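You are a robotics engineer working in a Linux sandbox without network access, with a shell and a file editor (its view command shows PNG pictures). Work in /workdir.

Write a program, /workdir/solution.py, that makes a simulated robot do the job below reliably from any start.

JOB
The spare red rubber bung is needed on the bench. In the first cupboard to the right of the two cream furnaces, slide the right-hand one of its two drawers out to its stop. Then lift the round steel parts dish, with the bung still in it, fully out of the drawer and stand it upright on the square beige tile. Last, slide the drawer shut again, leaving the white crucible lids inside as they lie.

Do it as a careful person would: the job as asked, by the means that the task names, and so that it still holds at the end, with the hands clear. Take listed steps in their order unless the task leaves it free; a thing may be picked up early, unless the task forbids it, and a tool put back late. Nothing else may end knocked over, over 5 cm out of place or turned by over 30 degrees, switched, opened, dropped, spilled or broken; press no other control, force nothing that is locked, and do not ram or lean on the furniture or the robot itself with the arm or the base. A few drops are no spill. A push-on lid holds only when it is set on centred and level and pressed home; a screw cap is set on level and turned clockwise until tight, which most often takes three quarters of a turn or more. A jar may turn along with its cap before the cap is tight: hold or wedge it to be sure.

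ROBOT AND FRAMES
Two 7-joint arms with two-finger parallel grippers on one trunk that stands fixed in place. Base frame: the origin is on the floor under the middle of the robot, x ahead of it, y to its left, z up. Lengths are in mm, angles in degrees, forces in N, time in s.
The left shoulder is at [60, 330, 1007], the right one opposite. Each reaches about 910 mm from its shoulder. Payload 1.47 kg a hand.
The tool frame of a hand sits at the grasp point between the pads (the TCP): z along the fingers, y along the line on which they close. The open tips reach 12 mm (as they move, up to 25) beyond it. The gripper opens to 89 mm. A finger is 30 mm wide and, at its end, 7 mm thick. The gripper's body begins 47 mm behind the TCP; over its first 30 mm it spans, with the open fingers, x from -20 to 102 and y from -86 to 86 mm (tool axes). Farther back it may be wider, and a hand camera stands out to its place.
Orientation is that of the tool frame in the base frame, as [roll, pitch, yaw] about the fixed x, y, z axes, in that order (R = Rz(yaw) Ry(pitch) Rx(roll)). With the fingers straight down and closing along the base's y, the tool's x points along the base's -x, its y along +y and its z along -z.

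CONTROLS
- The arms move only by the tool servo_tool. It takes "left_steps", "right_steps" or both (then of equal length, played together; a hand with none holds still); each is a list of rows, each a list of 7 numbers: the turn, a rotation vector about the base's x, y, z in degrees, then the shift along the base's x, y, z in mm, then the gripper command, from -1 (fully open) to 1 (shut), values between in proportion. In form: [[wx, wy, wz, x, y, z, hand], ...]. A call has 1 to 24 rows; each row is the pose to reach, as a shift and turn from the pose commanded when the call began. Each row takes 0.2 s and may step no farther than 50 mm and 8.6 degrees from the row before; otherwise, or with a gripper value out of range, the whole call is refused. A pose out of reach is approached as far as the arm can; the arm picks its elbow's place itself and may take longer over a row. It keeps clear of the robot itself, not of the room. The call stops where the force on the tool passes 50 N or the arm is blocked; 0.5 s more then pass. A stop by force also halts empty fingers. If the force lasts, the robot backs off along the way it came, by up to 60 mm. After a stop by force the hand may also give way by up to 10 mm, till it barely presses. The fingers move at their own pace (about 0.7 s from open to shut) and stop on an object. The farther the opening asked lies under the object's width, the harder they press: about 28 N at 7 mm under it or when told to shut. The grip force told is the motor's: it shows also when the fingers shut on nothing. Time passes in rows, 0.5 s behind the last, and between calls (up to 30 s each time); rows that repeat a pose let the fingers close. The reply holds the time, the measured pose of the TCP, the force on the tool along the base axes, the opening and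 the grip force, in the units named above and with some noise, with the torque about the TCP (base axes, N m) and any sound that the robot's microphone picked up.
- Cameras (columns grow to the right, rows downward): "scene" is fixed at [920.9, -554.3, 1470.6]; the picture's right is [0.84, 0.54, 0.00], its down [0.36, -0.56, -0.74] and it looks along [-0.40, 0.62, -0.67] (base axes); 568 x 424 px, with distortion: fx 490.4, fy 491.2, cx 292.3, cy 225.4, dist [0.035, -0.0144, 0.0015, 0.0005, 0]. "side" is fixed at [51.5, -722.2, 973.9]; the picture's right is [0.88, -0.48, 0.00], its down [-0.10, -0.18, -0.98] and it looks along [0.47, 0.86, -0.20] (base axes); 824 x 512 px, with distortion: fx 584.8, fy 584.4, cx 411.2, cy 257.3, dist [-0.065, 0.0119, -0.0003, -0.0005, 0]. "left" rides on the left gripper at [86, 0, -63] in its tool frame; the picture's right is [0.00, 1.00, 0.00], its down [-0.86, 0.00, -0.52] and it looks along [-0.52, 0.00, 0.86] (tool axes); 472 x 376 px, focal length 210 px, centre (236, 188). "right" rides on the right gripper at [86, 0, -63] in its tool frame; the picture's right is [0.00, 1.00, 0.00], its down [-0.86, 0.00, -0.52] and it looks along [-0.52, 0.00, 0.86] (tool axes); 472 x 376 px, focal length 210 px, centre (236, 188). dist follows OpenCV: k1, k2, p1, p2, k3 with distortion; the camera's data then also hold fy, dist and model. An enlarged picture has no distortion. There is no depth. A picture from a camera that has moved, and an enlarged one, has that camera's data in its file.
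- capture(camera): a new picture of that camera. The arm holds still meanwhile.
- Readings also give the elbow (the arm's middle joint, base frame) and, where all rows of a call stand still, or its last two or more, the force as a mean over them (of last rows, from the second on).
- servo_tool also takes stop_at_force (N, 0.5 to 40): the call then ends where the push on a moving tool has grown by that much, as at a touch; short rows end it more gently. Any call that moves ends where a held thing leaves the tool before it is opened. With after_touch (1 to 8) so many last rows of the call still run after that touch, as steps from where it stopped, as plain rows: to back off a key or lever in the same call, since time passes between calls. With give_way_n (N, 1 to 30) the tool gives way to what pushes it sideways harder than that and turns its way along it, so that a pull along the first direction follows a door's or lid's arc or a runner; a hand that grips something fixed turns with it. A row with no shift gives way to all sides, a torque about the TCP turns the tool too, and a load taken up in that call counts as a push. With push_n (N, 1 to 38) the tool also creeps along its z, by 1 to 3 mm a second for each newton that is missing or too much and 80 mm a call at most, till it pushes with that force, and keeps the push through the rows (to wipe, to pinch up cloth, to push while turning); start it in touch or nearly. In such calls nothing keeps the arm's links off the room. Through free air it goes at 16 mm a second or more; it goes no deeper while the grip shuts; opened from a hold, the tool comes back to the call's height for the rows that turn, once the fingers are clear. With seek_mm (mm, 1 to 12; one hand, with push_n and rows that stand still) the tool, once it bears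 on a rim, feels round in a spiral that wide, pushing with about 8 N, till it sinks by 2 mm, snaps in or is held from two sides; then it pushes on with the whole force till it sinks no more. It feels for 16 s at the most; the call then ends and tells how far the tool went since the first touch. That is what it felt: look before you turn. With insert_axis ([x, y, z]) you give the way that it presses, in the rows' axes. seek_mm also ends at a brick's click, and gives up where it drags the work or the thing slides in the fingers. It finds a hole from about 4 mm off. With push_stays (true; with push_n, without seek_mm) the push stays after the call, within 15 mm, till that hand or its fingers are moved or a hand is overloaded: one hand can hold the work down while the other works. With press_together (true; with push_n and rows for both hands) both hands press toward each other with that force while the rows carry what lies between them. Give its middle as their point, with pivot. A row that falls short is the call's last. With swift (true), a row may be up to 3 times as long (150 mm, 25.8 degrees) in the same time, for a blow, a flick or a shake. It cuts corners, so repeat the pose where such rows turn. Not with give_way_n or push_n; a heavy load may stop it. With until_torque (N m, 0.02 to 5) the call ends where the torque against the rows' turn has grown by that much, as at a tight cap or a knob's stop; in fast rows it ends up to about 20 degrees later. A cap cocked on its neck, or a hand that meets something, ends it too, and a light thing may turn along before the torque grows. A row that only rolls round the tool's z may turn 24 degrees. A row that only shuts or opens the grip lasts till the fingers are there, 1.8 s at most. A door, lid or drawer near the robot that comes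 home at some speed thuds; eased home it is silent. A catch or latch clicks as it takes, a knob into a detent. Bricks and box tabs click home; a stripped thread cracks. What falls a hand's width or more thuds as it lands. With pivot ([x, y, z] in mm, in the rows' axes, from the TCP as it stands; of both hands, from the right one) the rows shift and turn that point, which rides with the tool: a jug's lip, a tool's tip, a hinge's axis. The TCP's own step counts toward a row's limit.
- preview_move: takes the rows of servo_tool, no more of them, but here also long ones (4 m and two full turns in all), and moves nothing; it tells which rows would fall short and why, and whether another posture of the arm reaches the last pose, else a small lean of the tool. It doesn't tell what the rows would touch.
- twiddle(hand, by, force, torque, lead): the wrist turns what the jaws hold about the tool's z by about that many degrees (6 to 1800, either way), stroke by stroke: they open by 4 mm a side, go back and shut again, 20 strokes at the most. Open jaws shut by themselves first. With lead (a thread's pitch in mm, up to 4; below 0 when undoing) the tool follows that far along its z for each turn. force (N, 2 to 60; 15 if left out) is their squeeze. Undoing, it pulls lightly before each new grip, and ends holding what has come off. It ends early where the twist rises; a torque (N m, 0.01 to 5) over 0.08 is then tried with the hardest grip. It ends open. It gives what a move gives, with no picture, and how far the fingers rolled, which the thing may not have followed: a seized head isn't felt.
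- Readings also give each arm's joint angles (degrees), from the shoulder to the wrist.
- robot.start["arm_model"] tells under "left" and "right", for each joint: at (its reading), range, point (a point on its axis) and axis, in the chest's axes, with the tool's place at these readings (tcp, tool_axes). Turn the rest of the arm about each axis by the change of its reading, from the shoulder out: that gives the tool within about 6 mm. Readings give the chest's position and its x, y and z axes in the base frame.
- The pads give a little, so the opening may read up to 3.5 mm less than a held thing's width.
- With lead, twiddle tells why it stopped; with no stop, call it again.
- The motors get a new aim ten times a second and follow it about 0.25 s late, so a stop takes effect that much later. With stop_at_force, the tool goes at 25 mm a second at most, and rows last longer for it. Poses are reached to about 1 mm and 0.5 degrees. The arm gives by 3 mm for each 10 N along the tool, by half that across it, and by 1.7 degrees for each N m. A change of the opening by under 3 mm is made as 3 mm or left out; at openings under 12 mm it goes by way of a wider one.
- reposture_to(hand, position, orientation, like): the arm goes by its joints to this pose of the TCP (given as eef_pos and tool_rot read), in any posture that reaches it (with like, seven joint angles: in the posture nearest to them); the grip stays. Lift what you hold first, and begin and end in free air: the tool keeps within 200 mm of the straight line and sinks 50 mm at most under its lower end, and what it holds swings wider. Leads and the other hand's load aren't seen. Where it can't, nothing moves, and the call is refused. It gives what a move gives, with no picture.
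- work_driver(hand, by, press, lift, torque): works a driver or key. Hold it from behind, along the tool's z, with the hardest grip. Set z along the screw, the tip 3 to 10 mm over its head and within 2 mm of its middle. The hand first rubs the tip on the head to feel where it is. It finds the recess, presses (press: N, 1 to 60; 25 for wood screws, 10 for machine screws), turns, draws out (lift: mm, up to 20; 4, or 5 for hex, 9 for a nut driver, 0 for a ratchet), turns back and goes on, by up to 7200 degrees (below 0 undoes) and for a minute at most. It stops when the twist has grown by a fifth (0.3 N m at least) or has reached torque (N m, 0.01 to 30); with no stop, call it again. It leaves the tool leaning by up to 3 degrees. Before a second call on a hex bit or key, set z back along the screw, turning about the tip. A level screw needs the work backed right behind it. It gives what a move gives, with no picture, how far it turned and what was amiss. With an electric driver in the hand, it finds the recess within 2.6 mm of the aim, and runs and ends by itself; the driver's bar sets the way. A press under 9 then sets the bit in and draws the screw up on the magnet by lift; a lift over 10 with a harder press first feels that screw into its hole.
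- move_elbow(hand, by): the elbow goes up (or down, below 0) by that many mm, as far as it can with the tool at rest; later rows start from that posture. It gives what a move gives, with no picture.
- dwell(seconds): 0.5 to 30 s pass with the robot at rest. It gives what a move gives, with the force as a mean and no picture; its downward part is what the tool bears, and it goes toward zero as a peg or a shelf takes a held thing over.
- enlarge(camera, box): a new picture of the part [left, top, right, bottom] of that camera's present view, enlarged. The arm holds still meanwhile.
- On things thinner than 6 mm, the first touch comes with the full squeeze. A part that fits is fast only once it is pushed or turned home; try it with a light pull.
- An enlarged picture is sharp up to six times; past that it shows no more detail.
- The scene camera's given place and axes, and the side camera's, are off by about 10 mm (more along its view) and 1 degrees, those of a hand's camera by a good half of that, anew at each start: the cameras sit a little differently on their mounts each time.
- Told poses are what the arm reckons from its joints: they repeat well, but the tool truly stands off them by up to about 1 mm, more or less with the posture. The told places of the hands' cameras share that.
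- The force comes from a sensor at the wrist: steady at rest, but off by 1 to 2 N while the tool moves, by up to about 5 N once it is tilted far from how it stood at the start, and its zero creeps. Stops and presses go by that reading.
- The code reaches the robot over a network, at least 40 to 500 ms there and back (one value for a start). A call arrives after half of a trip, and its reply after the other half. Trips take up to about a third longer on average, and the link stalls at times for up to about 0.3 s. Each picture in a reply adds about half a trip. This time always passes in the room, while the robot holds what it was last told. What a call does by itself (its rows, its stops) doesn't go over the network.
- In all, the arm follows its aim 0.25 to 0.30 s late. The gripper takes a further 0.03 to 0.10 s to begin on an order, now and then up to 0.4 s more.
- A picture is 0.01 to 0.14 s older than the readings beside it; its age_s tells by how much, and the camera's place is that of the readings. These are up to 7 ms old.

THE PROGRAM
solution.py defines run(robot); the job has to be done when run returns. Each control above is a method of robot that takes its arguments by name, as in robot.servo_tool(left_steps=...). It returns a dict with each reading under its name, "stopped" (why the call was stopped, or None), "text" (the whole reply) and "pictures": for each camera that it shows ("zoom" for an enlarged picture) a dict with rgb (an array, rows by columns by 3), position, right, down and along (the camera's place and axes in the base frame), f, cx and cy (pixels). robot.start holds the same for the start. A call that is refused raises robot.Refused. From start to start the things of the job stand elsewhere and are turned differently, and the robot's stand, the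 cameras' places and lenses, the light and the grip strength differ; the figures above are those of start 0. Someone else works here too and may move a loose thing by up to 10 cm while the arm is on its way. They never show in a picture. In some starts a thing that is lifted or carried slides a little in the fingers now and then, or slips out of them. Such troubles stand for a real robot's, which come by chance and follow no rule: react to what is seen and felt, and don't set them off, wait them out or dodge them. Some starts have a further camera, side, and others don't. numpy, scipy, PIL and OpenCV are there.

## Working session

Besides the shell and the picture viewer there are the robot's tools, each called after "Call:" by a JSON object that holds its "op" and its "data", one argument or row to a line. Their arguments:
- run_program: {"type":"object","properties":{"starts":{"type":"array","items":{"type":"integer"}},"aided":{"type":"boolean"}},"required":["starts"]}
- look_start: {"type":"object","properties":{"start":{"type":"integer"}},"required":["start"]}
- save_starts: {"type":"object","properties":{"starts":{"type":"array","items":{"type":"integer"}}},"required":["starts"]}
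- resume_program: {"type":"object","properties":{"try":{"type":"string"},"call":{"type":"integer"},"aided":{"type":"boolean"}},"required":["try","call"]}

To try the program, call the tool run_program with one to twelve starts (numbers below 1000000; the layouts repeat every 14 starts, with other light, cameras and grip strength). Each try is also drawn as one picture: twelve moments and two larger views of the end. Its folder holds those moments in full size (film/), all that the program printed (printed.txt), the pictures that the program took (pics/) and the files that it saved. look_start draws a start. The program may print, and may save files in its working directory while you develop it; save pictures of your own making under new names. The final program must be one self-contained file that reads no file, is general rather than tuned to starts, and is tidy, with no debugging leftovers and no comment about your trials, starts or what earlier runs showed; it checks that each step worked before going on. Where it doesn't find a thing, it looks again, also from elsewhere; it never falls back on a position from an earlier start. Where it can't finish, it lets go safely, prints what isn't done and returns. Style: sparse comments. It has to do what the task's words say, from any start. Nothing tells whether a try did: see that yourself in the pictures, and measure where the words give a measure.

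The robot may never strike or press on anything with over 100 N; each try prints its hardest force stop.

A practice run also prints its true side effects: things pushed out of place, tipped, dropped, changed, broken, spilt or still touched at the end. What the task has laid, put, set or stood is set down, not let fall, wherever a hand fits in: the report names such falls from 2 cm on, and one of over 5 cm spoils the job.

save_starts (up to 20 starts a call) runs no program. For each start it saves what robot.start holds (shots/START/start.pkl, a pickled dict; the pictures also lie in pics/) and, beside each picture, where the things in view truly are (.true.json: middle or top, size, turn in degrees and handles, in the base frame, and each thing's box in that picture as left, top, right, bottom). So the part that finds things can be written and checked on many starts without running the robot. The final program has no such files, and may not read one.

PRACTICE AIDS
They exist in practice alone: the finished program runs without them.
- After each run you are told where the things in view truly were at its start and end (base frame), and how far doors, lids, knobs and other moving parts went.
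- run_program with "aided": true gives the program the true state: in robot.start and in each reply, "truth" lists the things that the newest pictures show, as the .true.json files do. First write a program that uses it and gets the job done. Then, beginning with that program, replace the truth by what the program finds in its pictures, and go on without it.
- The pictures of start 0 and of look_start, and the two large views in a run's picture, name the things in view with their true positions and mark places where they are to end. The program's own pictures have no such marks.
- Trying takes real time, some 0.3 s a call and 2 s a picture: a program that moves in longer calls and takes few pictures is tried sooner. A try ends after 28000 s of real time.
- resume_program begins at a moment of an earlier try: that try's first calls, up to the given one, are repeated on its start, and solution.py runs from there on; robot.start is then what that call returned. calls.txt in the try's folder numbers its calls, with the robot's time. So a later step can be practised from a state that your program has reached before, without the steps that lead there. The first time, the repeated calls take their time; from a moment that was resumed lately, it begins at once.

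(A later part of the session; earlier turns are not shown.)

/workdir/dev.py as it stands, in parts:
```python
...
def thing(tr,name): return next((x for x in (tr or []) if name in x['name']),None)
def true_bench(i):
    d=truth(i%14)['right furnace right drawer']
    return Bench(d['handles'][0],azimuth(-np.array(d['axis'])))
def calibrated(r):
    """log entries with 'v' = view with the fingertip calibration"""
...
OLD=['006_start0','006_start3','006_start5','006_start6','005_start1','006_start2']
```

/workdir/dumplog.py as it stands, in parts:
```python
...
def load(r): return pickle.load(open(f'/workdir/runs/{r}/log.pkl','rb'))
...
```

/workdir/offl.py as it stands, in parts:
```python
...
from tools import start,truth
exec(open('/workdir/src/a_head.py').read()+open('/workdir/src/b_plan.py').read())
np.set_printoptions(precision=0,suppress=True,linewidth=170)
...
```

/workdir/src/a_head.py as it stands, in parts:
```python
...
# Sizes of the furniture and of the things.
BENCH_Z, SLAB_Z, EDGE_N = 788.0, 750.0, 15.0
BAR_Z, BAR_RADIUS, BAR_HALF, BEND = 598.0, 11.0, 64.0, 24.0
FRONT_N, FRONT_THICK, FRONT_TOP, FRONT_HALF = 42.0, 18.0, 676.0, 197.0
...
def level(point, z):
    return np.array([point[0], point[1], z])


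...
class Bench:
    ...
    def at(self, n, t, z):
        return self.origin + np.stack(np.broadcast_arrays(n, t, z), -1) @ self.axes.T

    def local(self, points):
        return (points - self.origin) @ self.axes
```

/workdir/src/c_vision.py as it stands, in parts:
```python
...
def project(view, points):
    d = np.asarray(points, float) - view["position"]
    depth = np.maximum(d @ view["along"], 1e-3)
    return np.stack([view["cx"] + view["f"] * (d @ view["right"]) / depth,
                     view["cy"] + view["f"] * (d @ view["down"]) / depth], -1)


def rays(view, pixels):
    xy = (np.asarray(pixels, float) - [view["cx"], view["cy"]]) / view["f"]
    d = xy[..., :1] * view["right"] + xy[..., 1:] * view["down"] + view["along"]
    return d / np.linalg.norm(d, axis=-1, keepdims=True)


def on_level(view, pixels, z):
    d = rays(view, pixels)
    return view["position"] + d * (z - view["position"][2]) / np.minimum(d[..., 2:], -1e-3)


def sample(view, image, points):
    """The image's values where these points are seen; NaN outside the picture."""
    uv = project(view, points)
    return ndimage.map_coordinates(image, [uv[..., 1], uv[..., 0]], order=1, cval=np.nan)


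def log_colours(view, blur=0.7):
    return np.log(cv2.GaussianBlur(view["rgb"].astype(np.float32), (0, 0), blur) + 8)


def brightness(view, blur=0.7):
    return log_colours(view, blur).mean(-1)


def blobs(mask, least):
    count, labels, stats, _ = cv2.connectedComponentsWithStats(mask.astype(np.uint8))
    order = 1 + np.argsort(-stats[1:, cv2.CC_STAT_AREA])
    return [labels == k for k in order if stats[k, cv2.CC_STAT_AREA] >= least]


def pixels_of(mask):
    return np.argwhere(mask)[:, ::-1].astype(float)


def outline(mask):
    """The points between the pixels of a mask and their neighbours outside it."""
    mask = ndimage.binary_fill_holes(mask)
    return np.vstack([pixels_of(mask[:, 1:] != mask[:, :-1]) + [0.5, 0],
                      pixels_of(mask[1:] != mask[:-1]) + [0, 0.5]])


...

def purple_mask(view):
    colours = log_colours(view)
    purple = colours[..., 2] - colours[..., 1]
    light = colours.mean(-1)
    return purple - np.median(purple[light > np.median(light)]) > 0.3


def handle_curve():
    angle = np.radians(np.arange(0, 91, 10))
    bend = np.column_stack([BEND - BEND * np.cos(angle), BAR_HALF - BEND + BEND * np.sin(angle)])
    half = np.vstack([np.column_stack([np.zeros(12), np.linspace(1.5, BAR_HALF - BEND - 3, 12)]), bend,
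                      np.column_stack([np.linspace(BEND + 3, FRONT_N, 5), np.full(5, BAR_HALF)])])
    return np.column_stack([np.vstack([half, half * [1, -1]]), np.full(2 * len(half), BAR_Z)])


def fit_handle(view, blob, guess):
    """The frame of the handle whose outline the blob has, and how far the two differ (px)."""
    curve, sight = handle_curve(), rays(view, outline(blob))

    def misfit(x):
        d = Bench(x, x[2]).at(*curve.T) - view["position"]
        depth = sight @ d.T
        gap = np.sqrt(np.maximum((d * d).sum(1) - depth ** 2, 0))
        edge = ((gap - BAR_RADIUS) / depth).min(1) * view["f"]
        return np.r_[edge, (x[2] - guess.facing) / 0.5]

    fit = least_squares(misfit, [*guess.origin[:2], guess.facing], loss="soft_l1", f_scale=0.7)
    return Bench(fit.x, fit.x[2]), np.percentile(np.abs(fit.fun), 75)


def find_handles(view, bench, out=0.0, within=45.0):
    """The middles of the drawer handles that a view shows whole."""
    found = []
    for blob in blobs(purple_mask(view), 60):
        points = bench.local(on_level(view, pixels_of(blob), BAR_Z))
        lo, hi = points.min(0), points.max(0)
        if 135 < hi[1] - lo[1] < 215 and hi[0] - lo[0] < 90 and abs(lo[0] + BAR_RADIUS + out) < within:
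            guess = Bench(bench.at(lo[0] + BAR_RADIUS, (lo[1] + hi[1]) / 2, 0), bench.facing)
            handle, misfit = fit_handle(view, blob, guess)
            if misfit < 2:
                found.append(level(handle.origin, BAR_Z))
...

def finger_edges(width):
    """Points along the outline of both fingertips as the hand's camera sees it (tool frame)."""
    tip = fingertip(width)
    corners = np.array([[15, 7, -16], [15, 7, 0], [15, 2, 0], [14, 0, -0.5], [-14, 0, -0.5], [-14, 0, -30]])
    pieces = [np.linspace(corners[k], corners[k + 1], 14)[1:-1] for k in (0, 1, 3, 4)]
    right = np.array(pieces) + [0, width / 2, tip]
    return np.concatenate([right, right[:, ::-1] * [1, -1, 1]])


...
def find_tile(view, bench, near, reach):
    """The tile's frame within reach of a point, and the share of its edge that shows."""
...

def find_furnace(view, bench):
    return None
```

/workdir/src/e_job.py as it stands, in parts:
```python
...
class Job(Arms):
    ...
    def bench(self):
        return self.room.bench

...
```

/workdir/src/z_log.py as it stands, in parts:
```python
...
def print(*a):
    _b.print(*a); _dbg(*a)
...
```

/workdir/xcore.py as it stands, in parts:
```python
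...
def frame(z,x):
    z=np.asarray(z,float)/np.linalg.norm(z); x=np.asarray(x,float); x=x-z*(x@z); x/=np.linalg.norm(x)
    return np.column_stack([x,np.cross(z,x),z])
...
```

View /workdir/view/a.png

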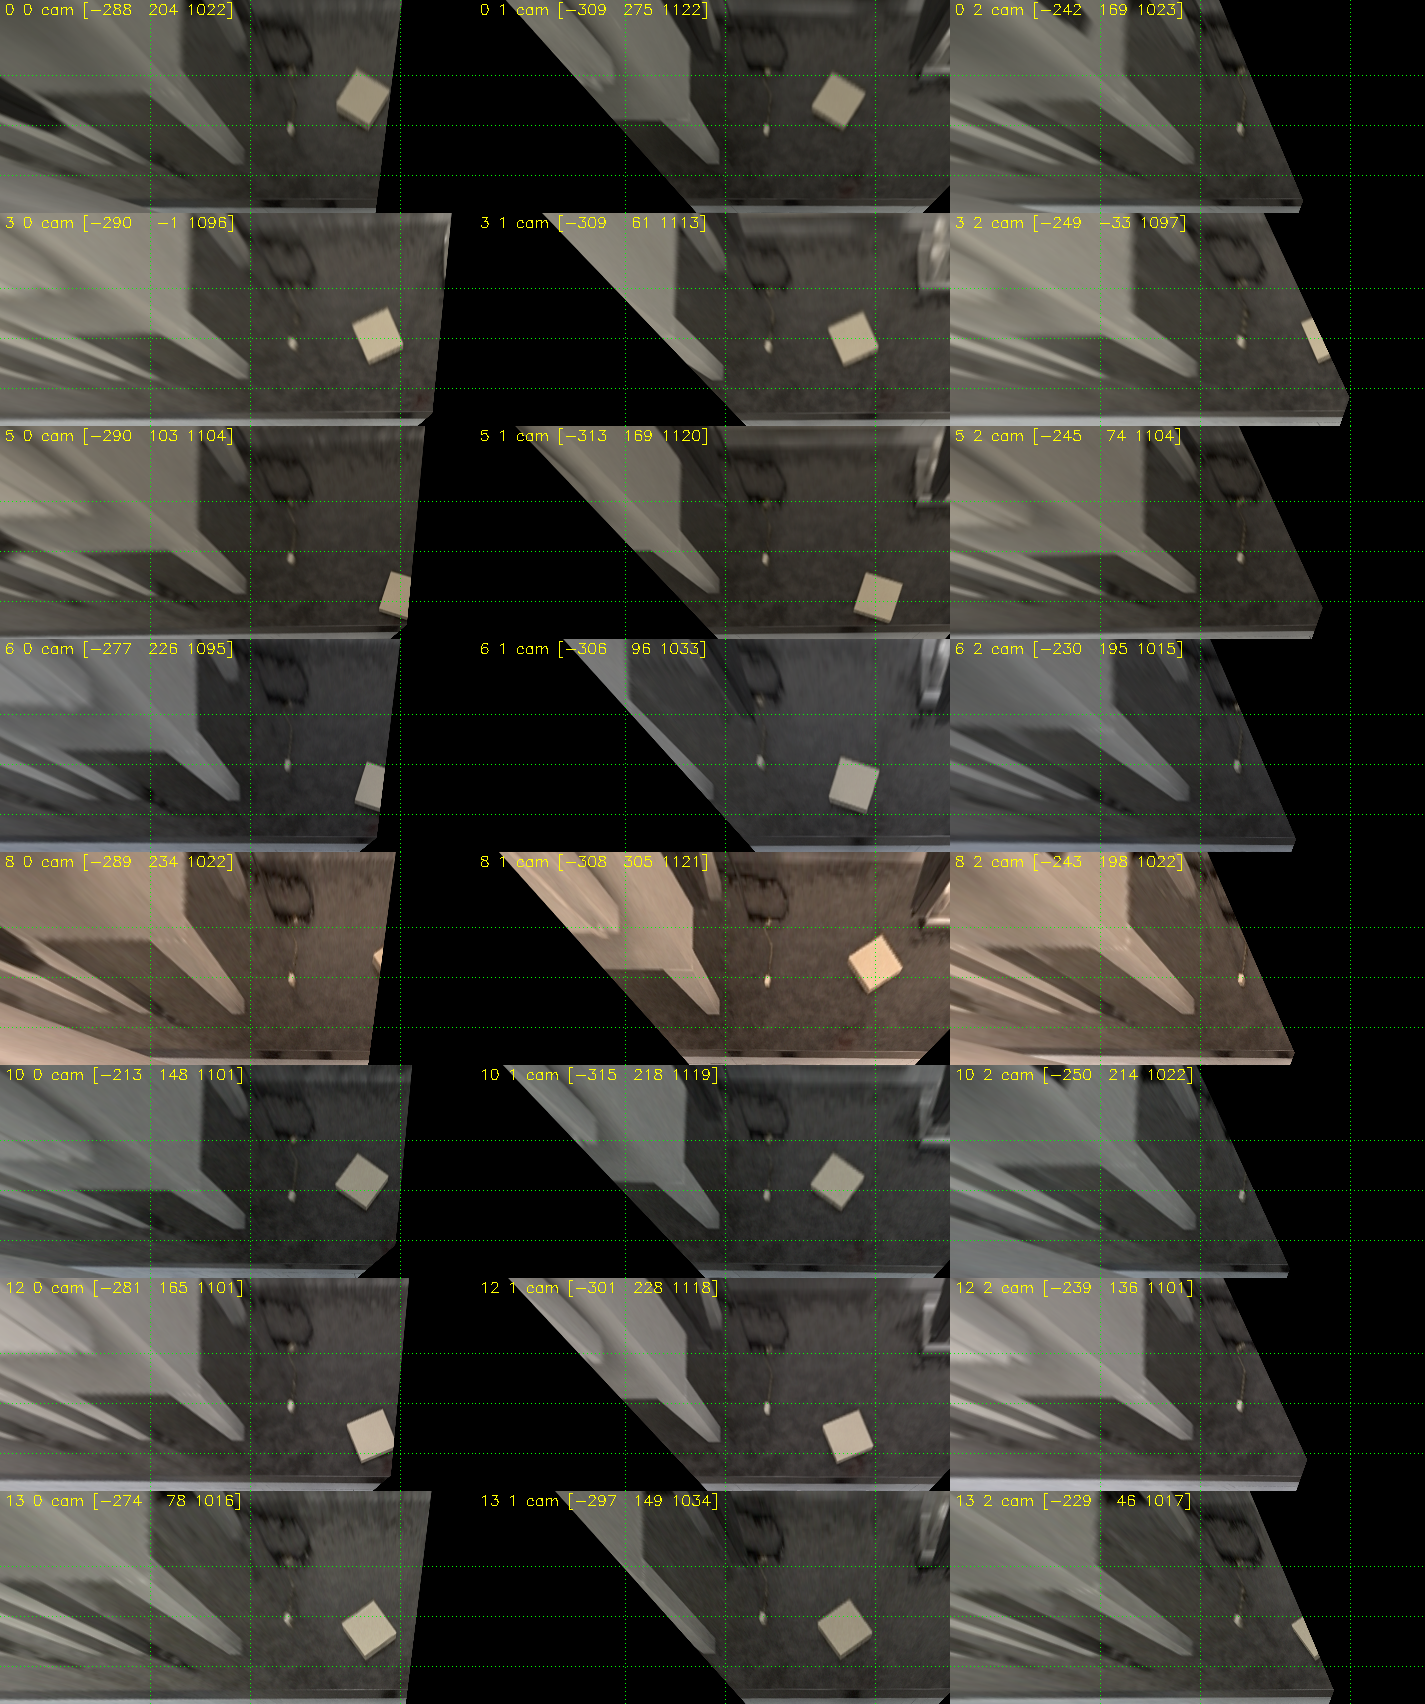

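```bash
cd /workdir && python3 - <<'E'
s=open('src/c_vision.py').read()
a=s.index('def find_furnace(')
s=s[:a]+'''def find_furnace(view, bench):
    """The t of the furnaces' right side: a long pale wall over the dark gap between its feet."""
    t = bench.local(view["position"])[1] + np.arange(0, 1200, 5.0)
    seen = sample(view, brightness(view), bench.at(np.arange(230, 480, 10.0)[:, None], t, FURNACE_Z))
    profile = np.median(seen, 0)
    step = np.nan_to_num([profile[k + 2:k + 40].min() - profile[k - 8:k - 1].max() for k in range(8, len(t) - 40)])
    return t[8 + step.argmax()] if step.max() > 0.25 else None
'''
open('src/c_vision.py','w').write(s)
s=open('src/a_head.py').read()
s=s.replace("BENCH_Z, SLAB_Z, EDGE_N = 788.0, 750.0, 15.0","BENCH_Z, SLAB_Z, EDGE_N, FURNACE_Z = 788.0, 750.0, 15.0, 857.0")
s=s.replace("BAR_Z, BAR_RADIUS, BAR_HALF, BEND = 598.0, 11.0, 64.0, 24.0","BAR_Z, BAR_RADIUS, BAR_HALF, BEND = 598.0, 11.5, 68.0, 20.0")
open('src/a_head.py','w').write(s)
E
python3 - <<'E'
from dev import *
import dev
for i in [0,3,5,6,8,10,12,13]:
    D=load(f'007_start{i}'); L=D['log']; tb=true_bench(i); b=Bench(*L[0]['bench']); off=b.local(tb.origin)[1]
    f=[find_furnace(e['v'],b) for e in L]
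    tile=thing(L[1]['truth'],'tile')['centre']; t0=time.time()
    r=find_tile(L[1]['v'],b,b.at(330,off+100,0),450)
    print(i,[None if x is None else round(x-off) for x in f],[tb.local(p)[:2].round() for p in find_handles(L[1]['v'],b)],(r[0].origin-tile)[:2],'%.2f %.1fs'%(r[1],time.time()-t0),[round(e['lens'][1],2) for e in L],L[-1]['lens'][0])
E
```

```text
0 [685, 650, 690] [array([  0., 394.]), array([-1., -2.])] [-0.8 -6.9] 0.63 1.3s [np.float32(0.76), np.float32(0.76), np.float32(0.76)] [ 1.5  0.3 -1.8]
3 [646, None, 664] [array([-4., -7.]), array([ -4., 385.])] [ -5.2 -14.9] 0.73 1.4s [np.float32(0.68), np.float32(0.68), np.float32(0.68)] [-5.1  4.7 11.4]
5 [651, None, 656] [array([-4., -1.]), array([ -7., 395.])] [-7.   3.5] 0.89 1.4s [np.float32(0.77), np.float32(0.77), np.float32(0.77)] [-4.8 -1.5  2.4]
6 [687, None, 727] [array([  6., 401.]), array([8., 2.])] [ 7.8 -3.8] 0.61 1.4s [np.float32(0.76), np.float32(0.76), np.float32(0.76)] [ 4.9 -4.7  5.5]
8 [685, 645, 690] [array([-2., -6.]), array([  3., 391.])] [ 3.5 -9.5] 0.66 1.4s [np.float32(0.78), np.float32(0.78), np.float32(0.78)] [ 1.3  3.1 -0.1]
10 [651, 641, 662] [array([ -1., 394.]), array([-6.,  0.])] [ -7.3 -14.1] 0.73 1.3s [np.float32(0.78), np.float32(0.78), np.float32(0.78)] [0.1 4.1 1.5]
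12 [658, 646, 668] [array([-1., -7.]), array([  1., 390.])] [-4.5 -4.1] 0.86 1.3s [np.float32(0.75), np.float32(0.75), np.float32(0.75)] [-6.8  0.8  6.8]
13 [724, None, 728] [array([  2., 400.]), array([4., 2.])] [0.9 2. ] 0.75 1.3s [np.float32(0.78), np.float32(0.78), np.float32(0.78)] [ 3.3 -1.3  5.9]
```

```bash
cd /workdir && sed -i 's/15.0, 857.0/15.0, 878.0/' src/a_head.py && python3 - <<'E'
s=open('src/c_vision.py').read()
a=s.index('def purple_mask('); b=s.index('def finger_edges(')
s=s[:a]+'''def purple_mask(view):
    colours = log_colours(view)
    purple = colours[..., 2] - colours[..., 1]
    light = colours.mean(-1)
    return purple - np.median(purple[light > np.median(light)]) > 0.24


def handle_curve():
    """Points on the centre line of a handle, in its own bench frame."""
    angle = np.radians(np.arange(0, 91, 10))
    half = np.vstack([np.linspace([0, 1.5], [0, BAR_HALF - BEND - 3], 14),
                      np.column_stack([BEND - BEND * np.cos(angle), BAR_HALF - BEND + BEND * np.sin(angle)]),
                      np.linspace([BEND + 3, BAR_HALF], [FRONT_N - 4, BAR_HALF], 5)])
    return np.column_stack([np.vstack([half, half * [1, -1]]), np.full(2 * len(half), BAR_Z)])


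def fit_handle(view, blob, guess):
    """The middle of the handle whose outline the blob has, and how far the two differ (mm)."""
    curve, sight = handle_curve(), rays(view, outline(blob))

    def misfit(x):
        d = Bench(x, guess.facing).at(*curve.T) - view["position"]
        return np.sqrt(np.maximum((d * d).sum(1) - (sight @ d.T) ** 2, 0)).min(1) - BAR_RADIUS

    fit = least_squares(misfit, guess.origin[:2], loss="soft_l1", f_scale=1.0)
    return level(fit.x, BAR_Z), np.percentile(np.abs(fit.fun), 70)


def find_handles(view, bench, out=0.0):
    """The middles of the handles of drawers that stand about that far out."""
    found = []
    for blob in blobs(purple_mask(view), 60):
        points = bench.local(on_level(view, pixels_of(blob), BAR_Z))
        lo, hi = points.min(0), points.max(0)
        if 130 < hi[1] - lo[1] < 230 and hi[0] - lo[0] < 110 and abs(lo[0] + BAR_RADIUS + out) < 45:
            guess = Bench(bench.at(lo[0] + BAR_RADIUS, (lo[1] + hi[1]) / 2, 0), bench.facing)
            middle, misfit = fit_handle(view, blob, guess)
            if misfit < 4:
                found.append(middle)
    return found


'''+s[b:]
open('src/c_vision.py','w').write(s)
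E
cat > /tmp/c8.py <<'E'
import sys; sys.path.insert(0,'/workdir')
from dev import *
import dev
obs=[]
for r in OLD+['006_start12']:
    tb=true_bench(int(r.split('start')[1]))
    for e in calibrated(r):
        if 'bar' not in e['who'][0]: continue
        d=thing(e['truth'],'right drawer'); H=np.array(d['handles'][0]); v=e['v']
        uv=project(v,H); b=min(blobs(purple_mask(v),500),key=lambda b:np.linalg.norm(pixels_of(b)-uv,axis=1).min())
        obs.append((r,e,tb,H,rays(v,outline(b)[::2]),d['now']))
def res(x):
    dev.BEND,dev.BAR_HALF,rad,dz,dn=x; c=dev.handle_curve()+[dn,0,dz]; o=[]
    for r,e,tb,H,s,_ in obs:
        d=Bench(H,tb.facing).at(*c.T)-e['v']['position']; o.append(np.sqrt(np.maximum((d*d).sum(1)-(s@d.T)**2,0)).min(1)-rad)
    return np.concatenate(o)
f=least_squares(res,[20,68,11,0,0],loss='soft_l1'); print(f.x,np.percentile(abs(f.fun),[50,70,90]))
dev.BEND,dev.BAR_HALF,dev.BAR_RADIUS=f.x[:3]
for r,e,tb,H,s,out in obs:
    print(r,round(out),[(p-H)@tb.axes for p in find_handles(e['v'],Bench(tb.origin,tb.facing+0.7),out)],end=' | ')
E
python3 /tmp/c8.py
```

```text
[17.9 64.4  9.8  0.3  0.5] [0.6 0.9 1.6]
006_start0 0 [array([ 0.9, -1.7,  0. ])] | 006_start0 0 [array([ 1.1, -1.5,  0. ])] | 006_start0 157 [array([ 0.2, -1.2,  0. ])] | 006_start0 157 [array([-0.3, -1.3,  0. ])] | 006_start0 0 [array([-0. , -0.9,  0. ]), array([  4.6, 395.8,   0. ])] | 006_start3 0 [array([ 1.2, -0.2,  0. ])] | 006_start3 0 [array([-0. , -0.5,  0. ])] | 006_start3 156 [array([ 0.6, -0.4,  0. ])] | 006_start3 156 [array([-0.6, -0.4,  0. ])] | 006_start3 0 [array([ 0.9, -0.6,  0. ])] | 006_start5 0 [array([-0.2,  0.3,  0. ]), array([ -2.9, 383.3,   0. ])] | 006_start5 0 [array([-0.3,  0.6,  0. ])] | 006_start5 156 [array([1.3, 1.7, 0. ])] | 006_start5 156 [array([1.6,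 1. , 0. ])] | 006_start5 0 [array([1.2, 1.6, 0. ]), array([  -0.8, -502.8,    0. ])] | 006_start6 0 [array([-0.1, -0.8,  0. ])] | 006_start6 0 [array([ 0.1, -0.3,  0. ])] | 006_start6 156 [array([ 0.4, -0.5,  0. ])] | 006_start6 156 [array([ 1.1, -0.7,  0. ])] | 006_start6 0 [array([-0. , -0.5,  0. ])] | 005_start1 0 [array([ 2.1, -1. ,  0. ])] | 005_start1 0 [array([ 1.7, -0.2,  0. ])] | 005_start1 158 [array([-0.2,  0.1,  0. ])] | 005_start1 158 [array([0. , 0.2, 0. ])] | 005_start1 0 [array([-0.3,  0.3,  0. ]), array([ -3.2, 393.4,   0. ])] | 006_start2 0 [array([ 1.9, -1.9,  0. ])] | 006_start2 0 [array([ 1.8, -2.1,  0. ])] | 006_start2 157 [array([-0.9, -0.6,  0. ])] | 006_start2 157 [array([-0.6, -0.4,  0. ])] | 006_start2 0 [array([-1. , -0.6,  0. ]), array([ -5.3, 400.7,   0. ])] | 006_start12 0 [array([ 0.8, -0.2,  0. ])] | 006_start12 0 [array([ 1.3, -0.4,  0. ])] | 
```

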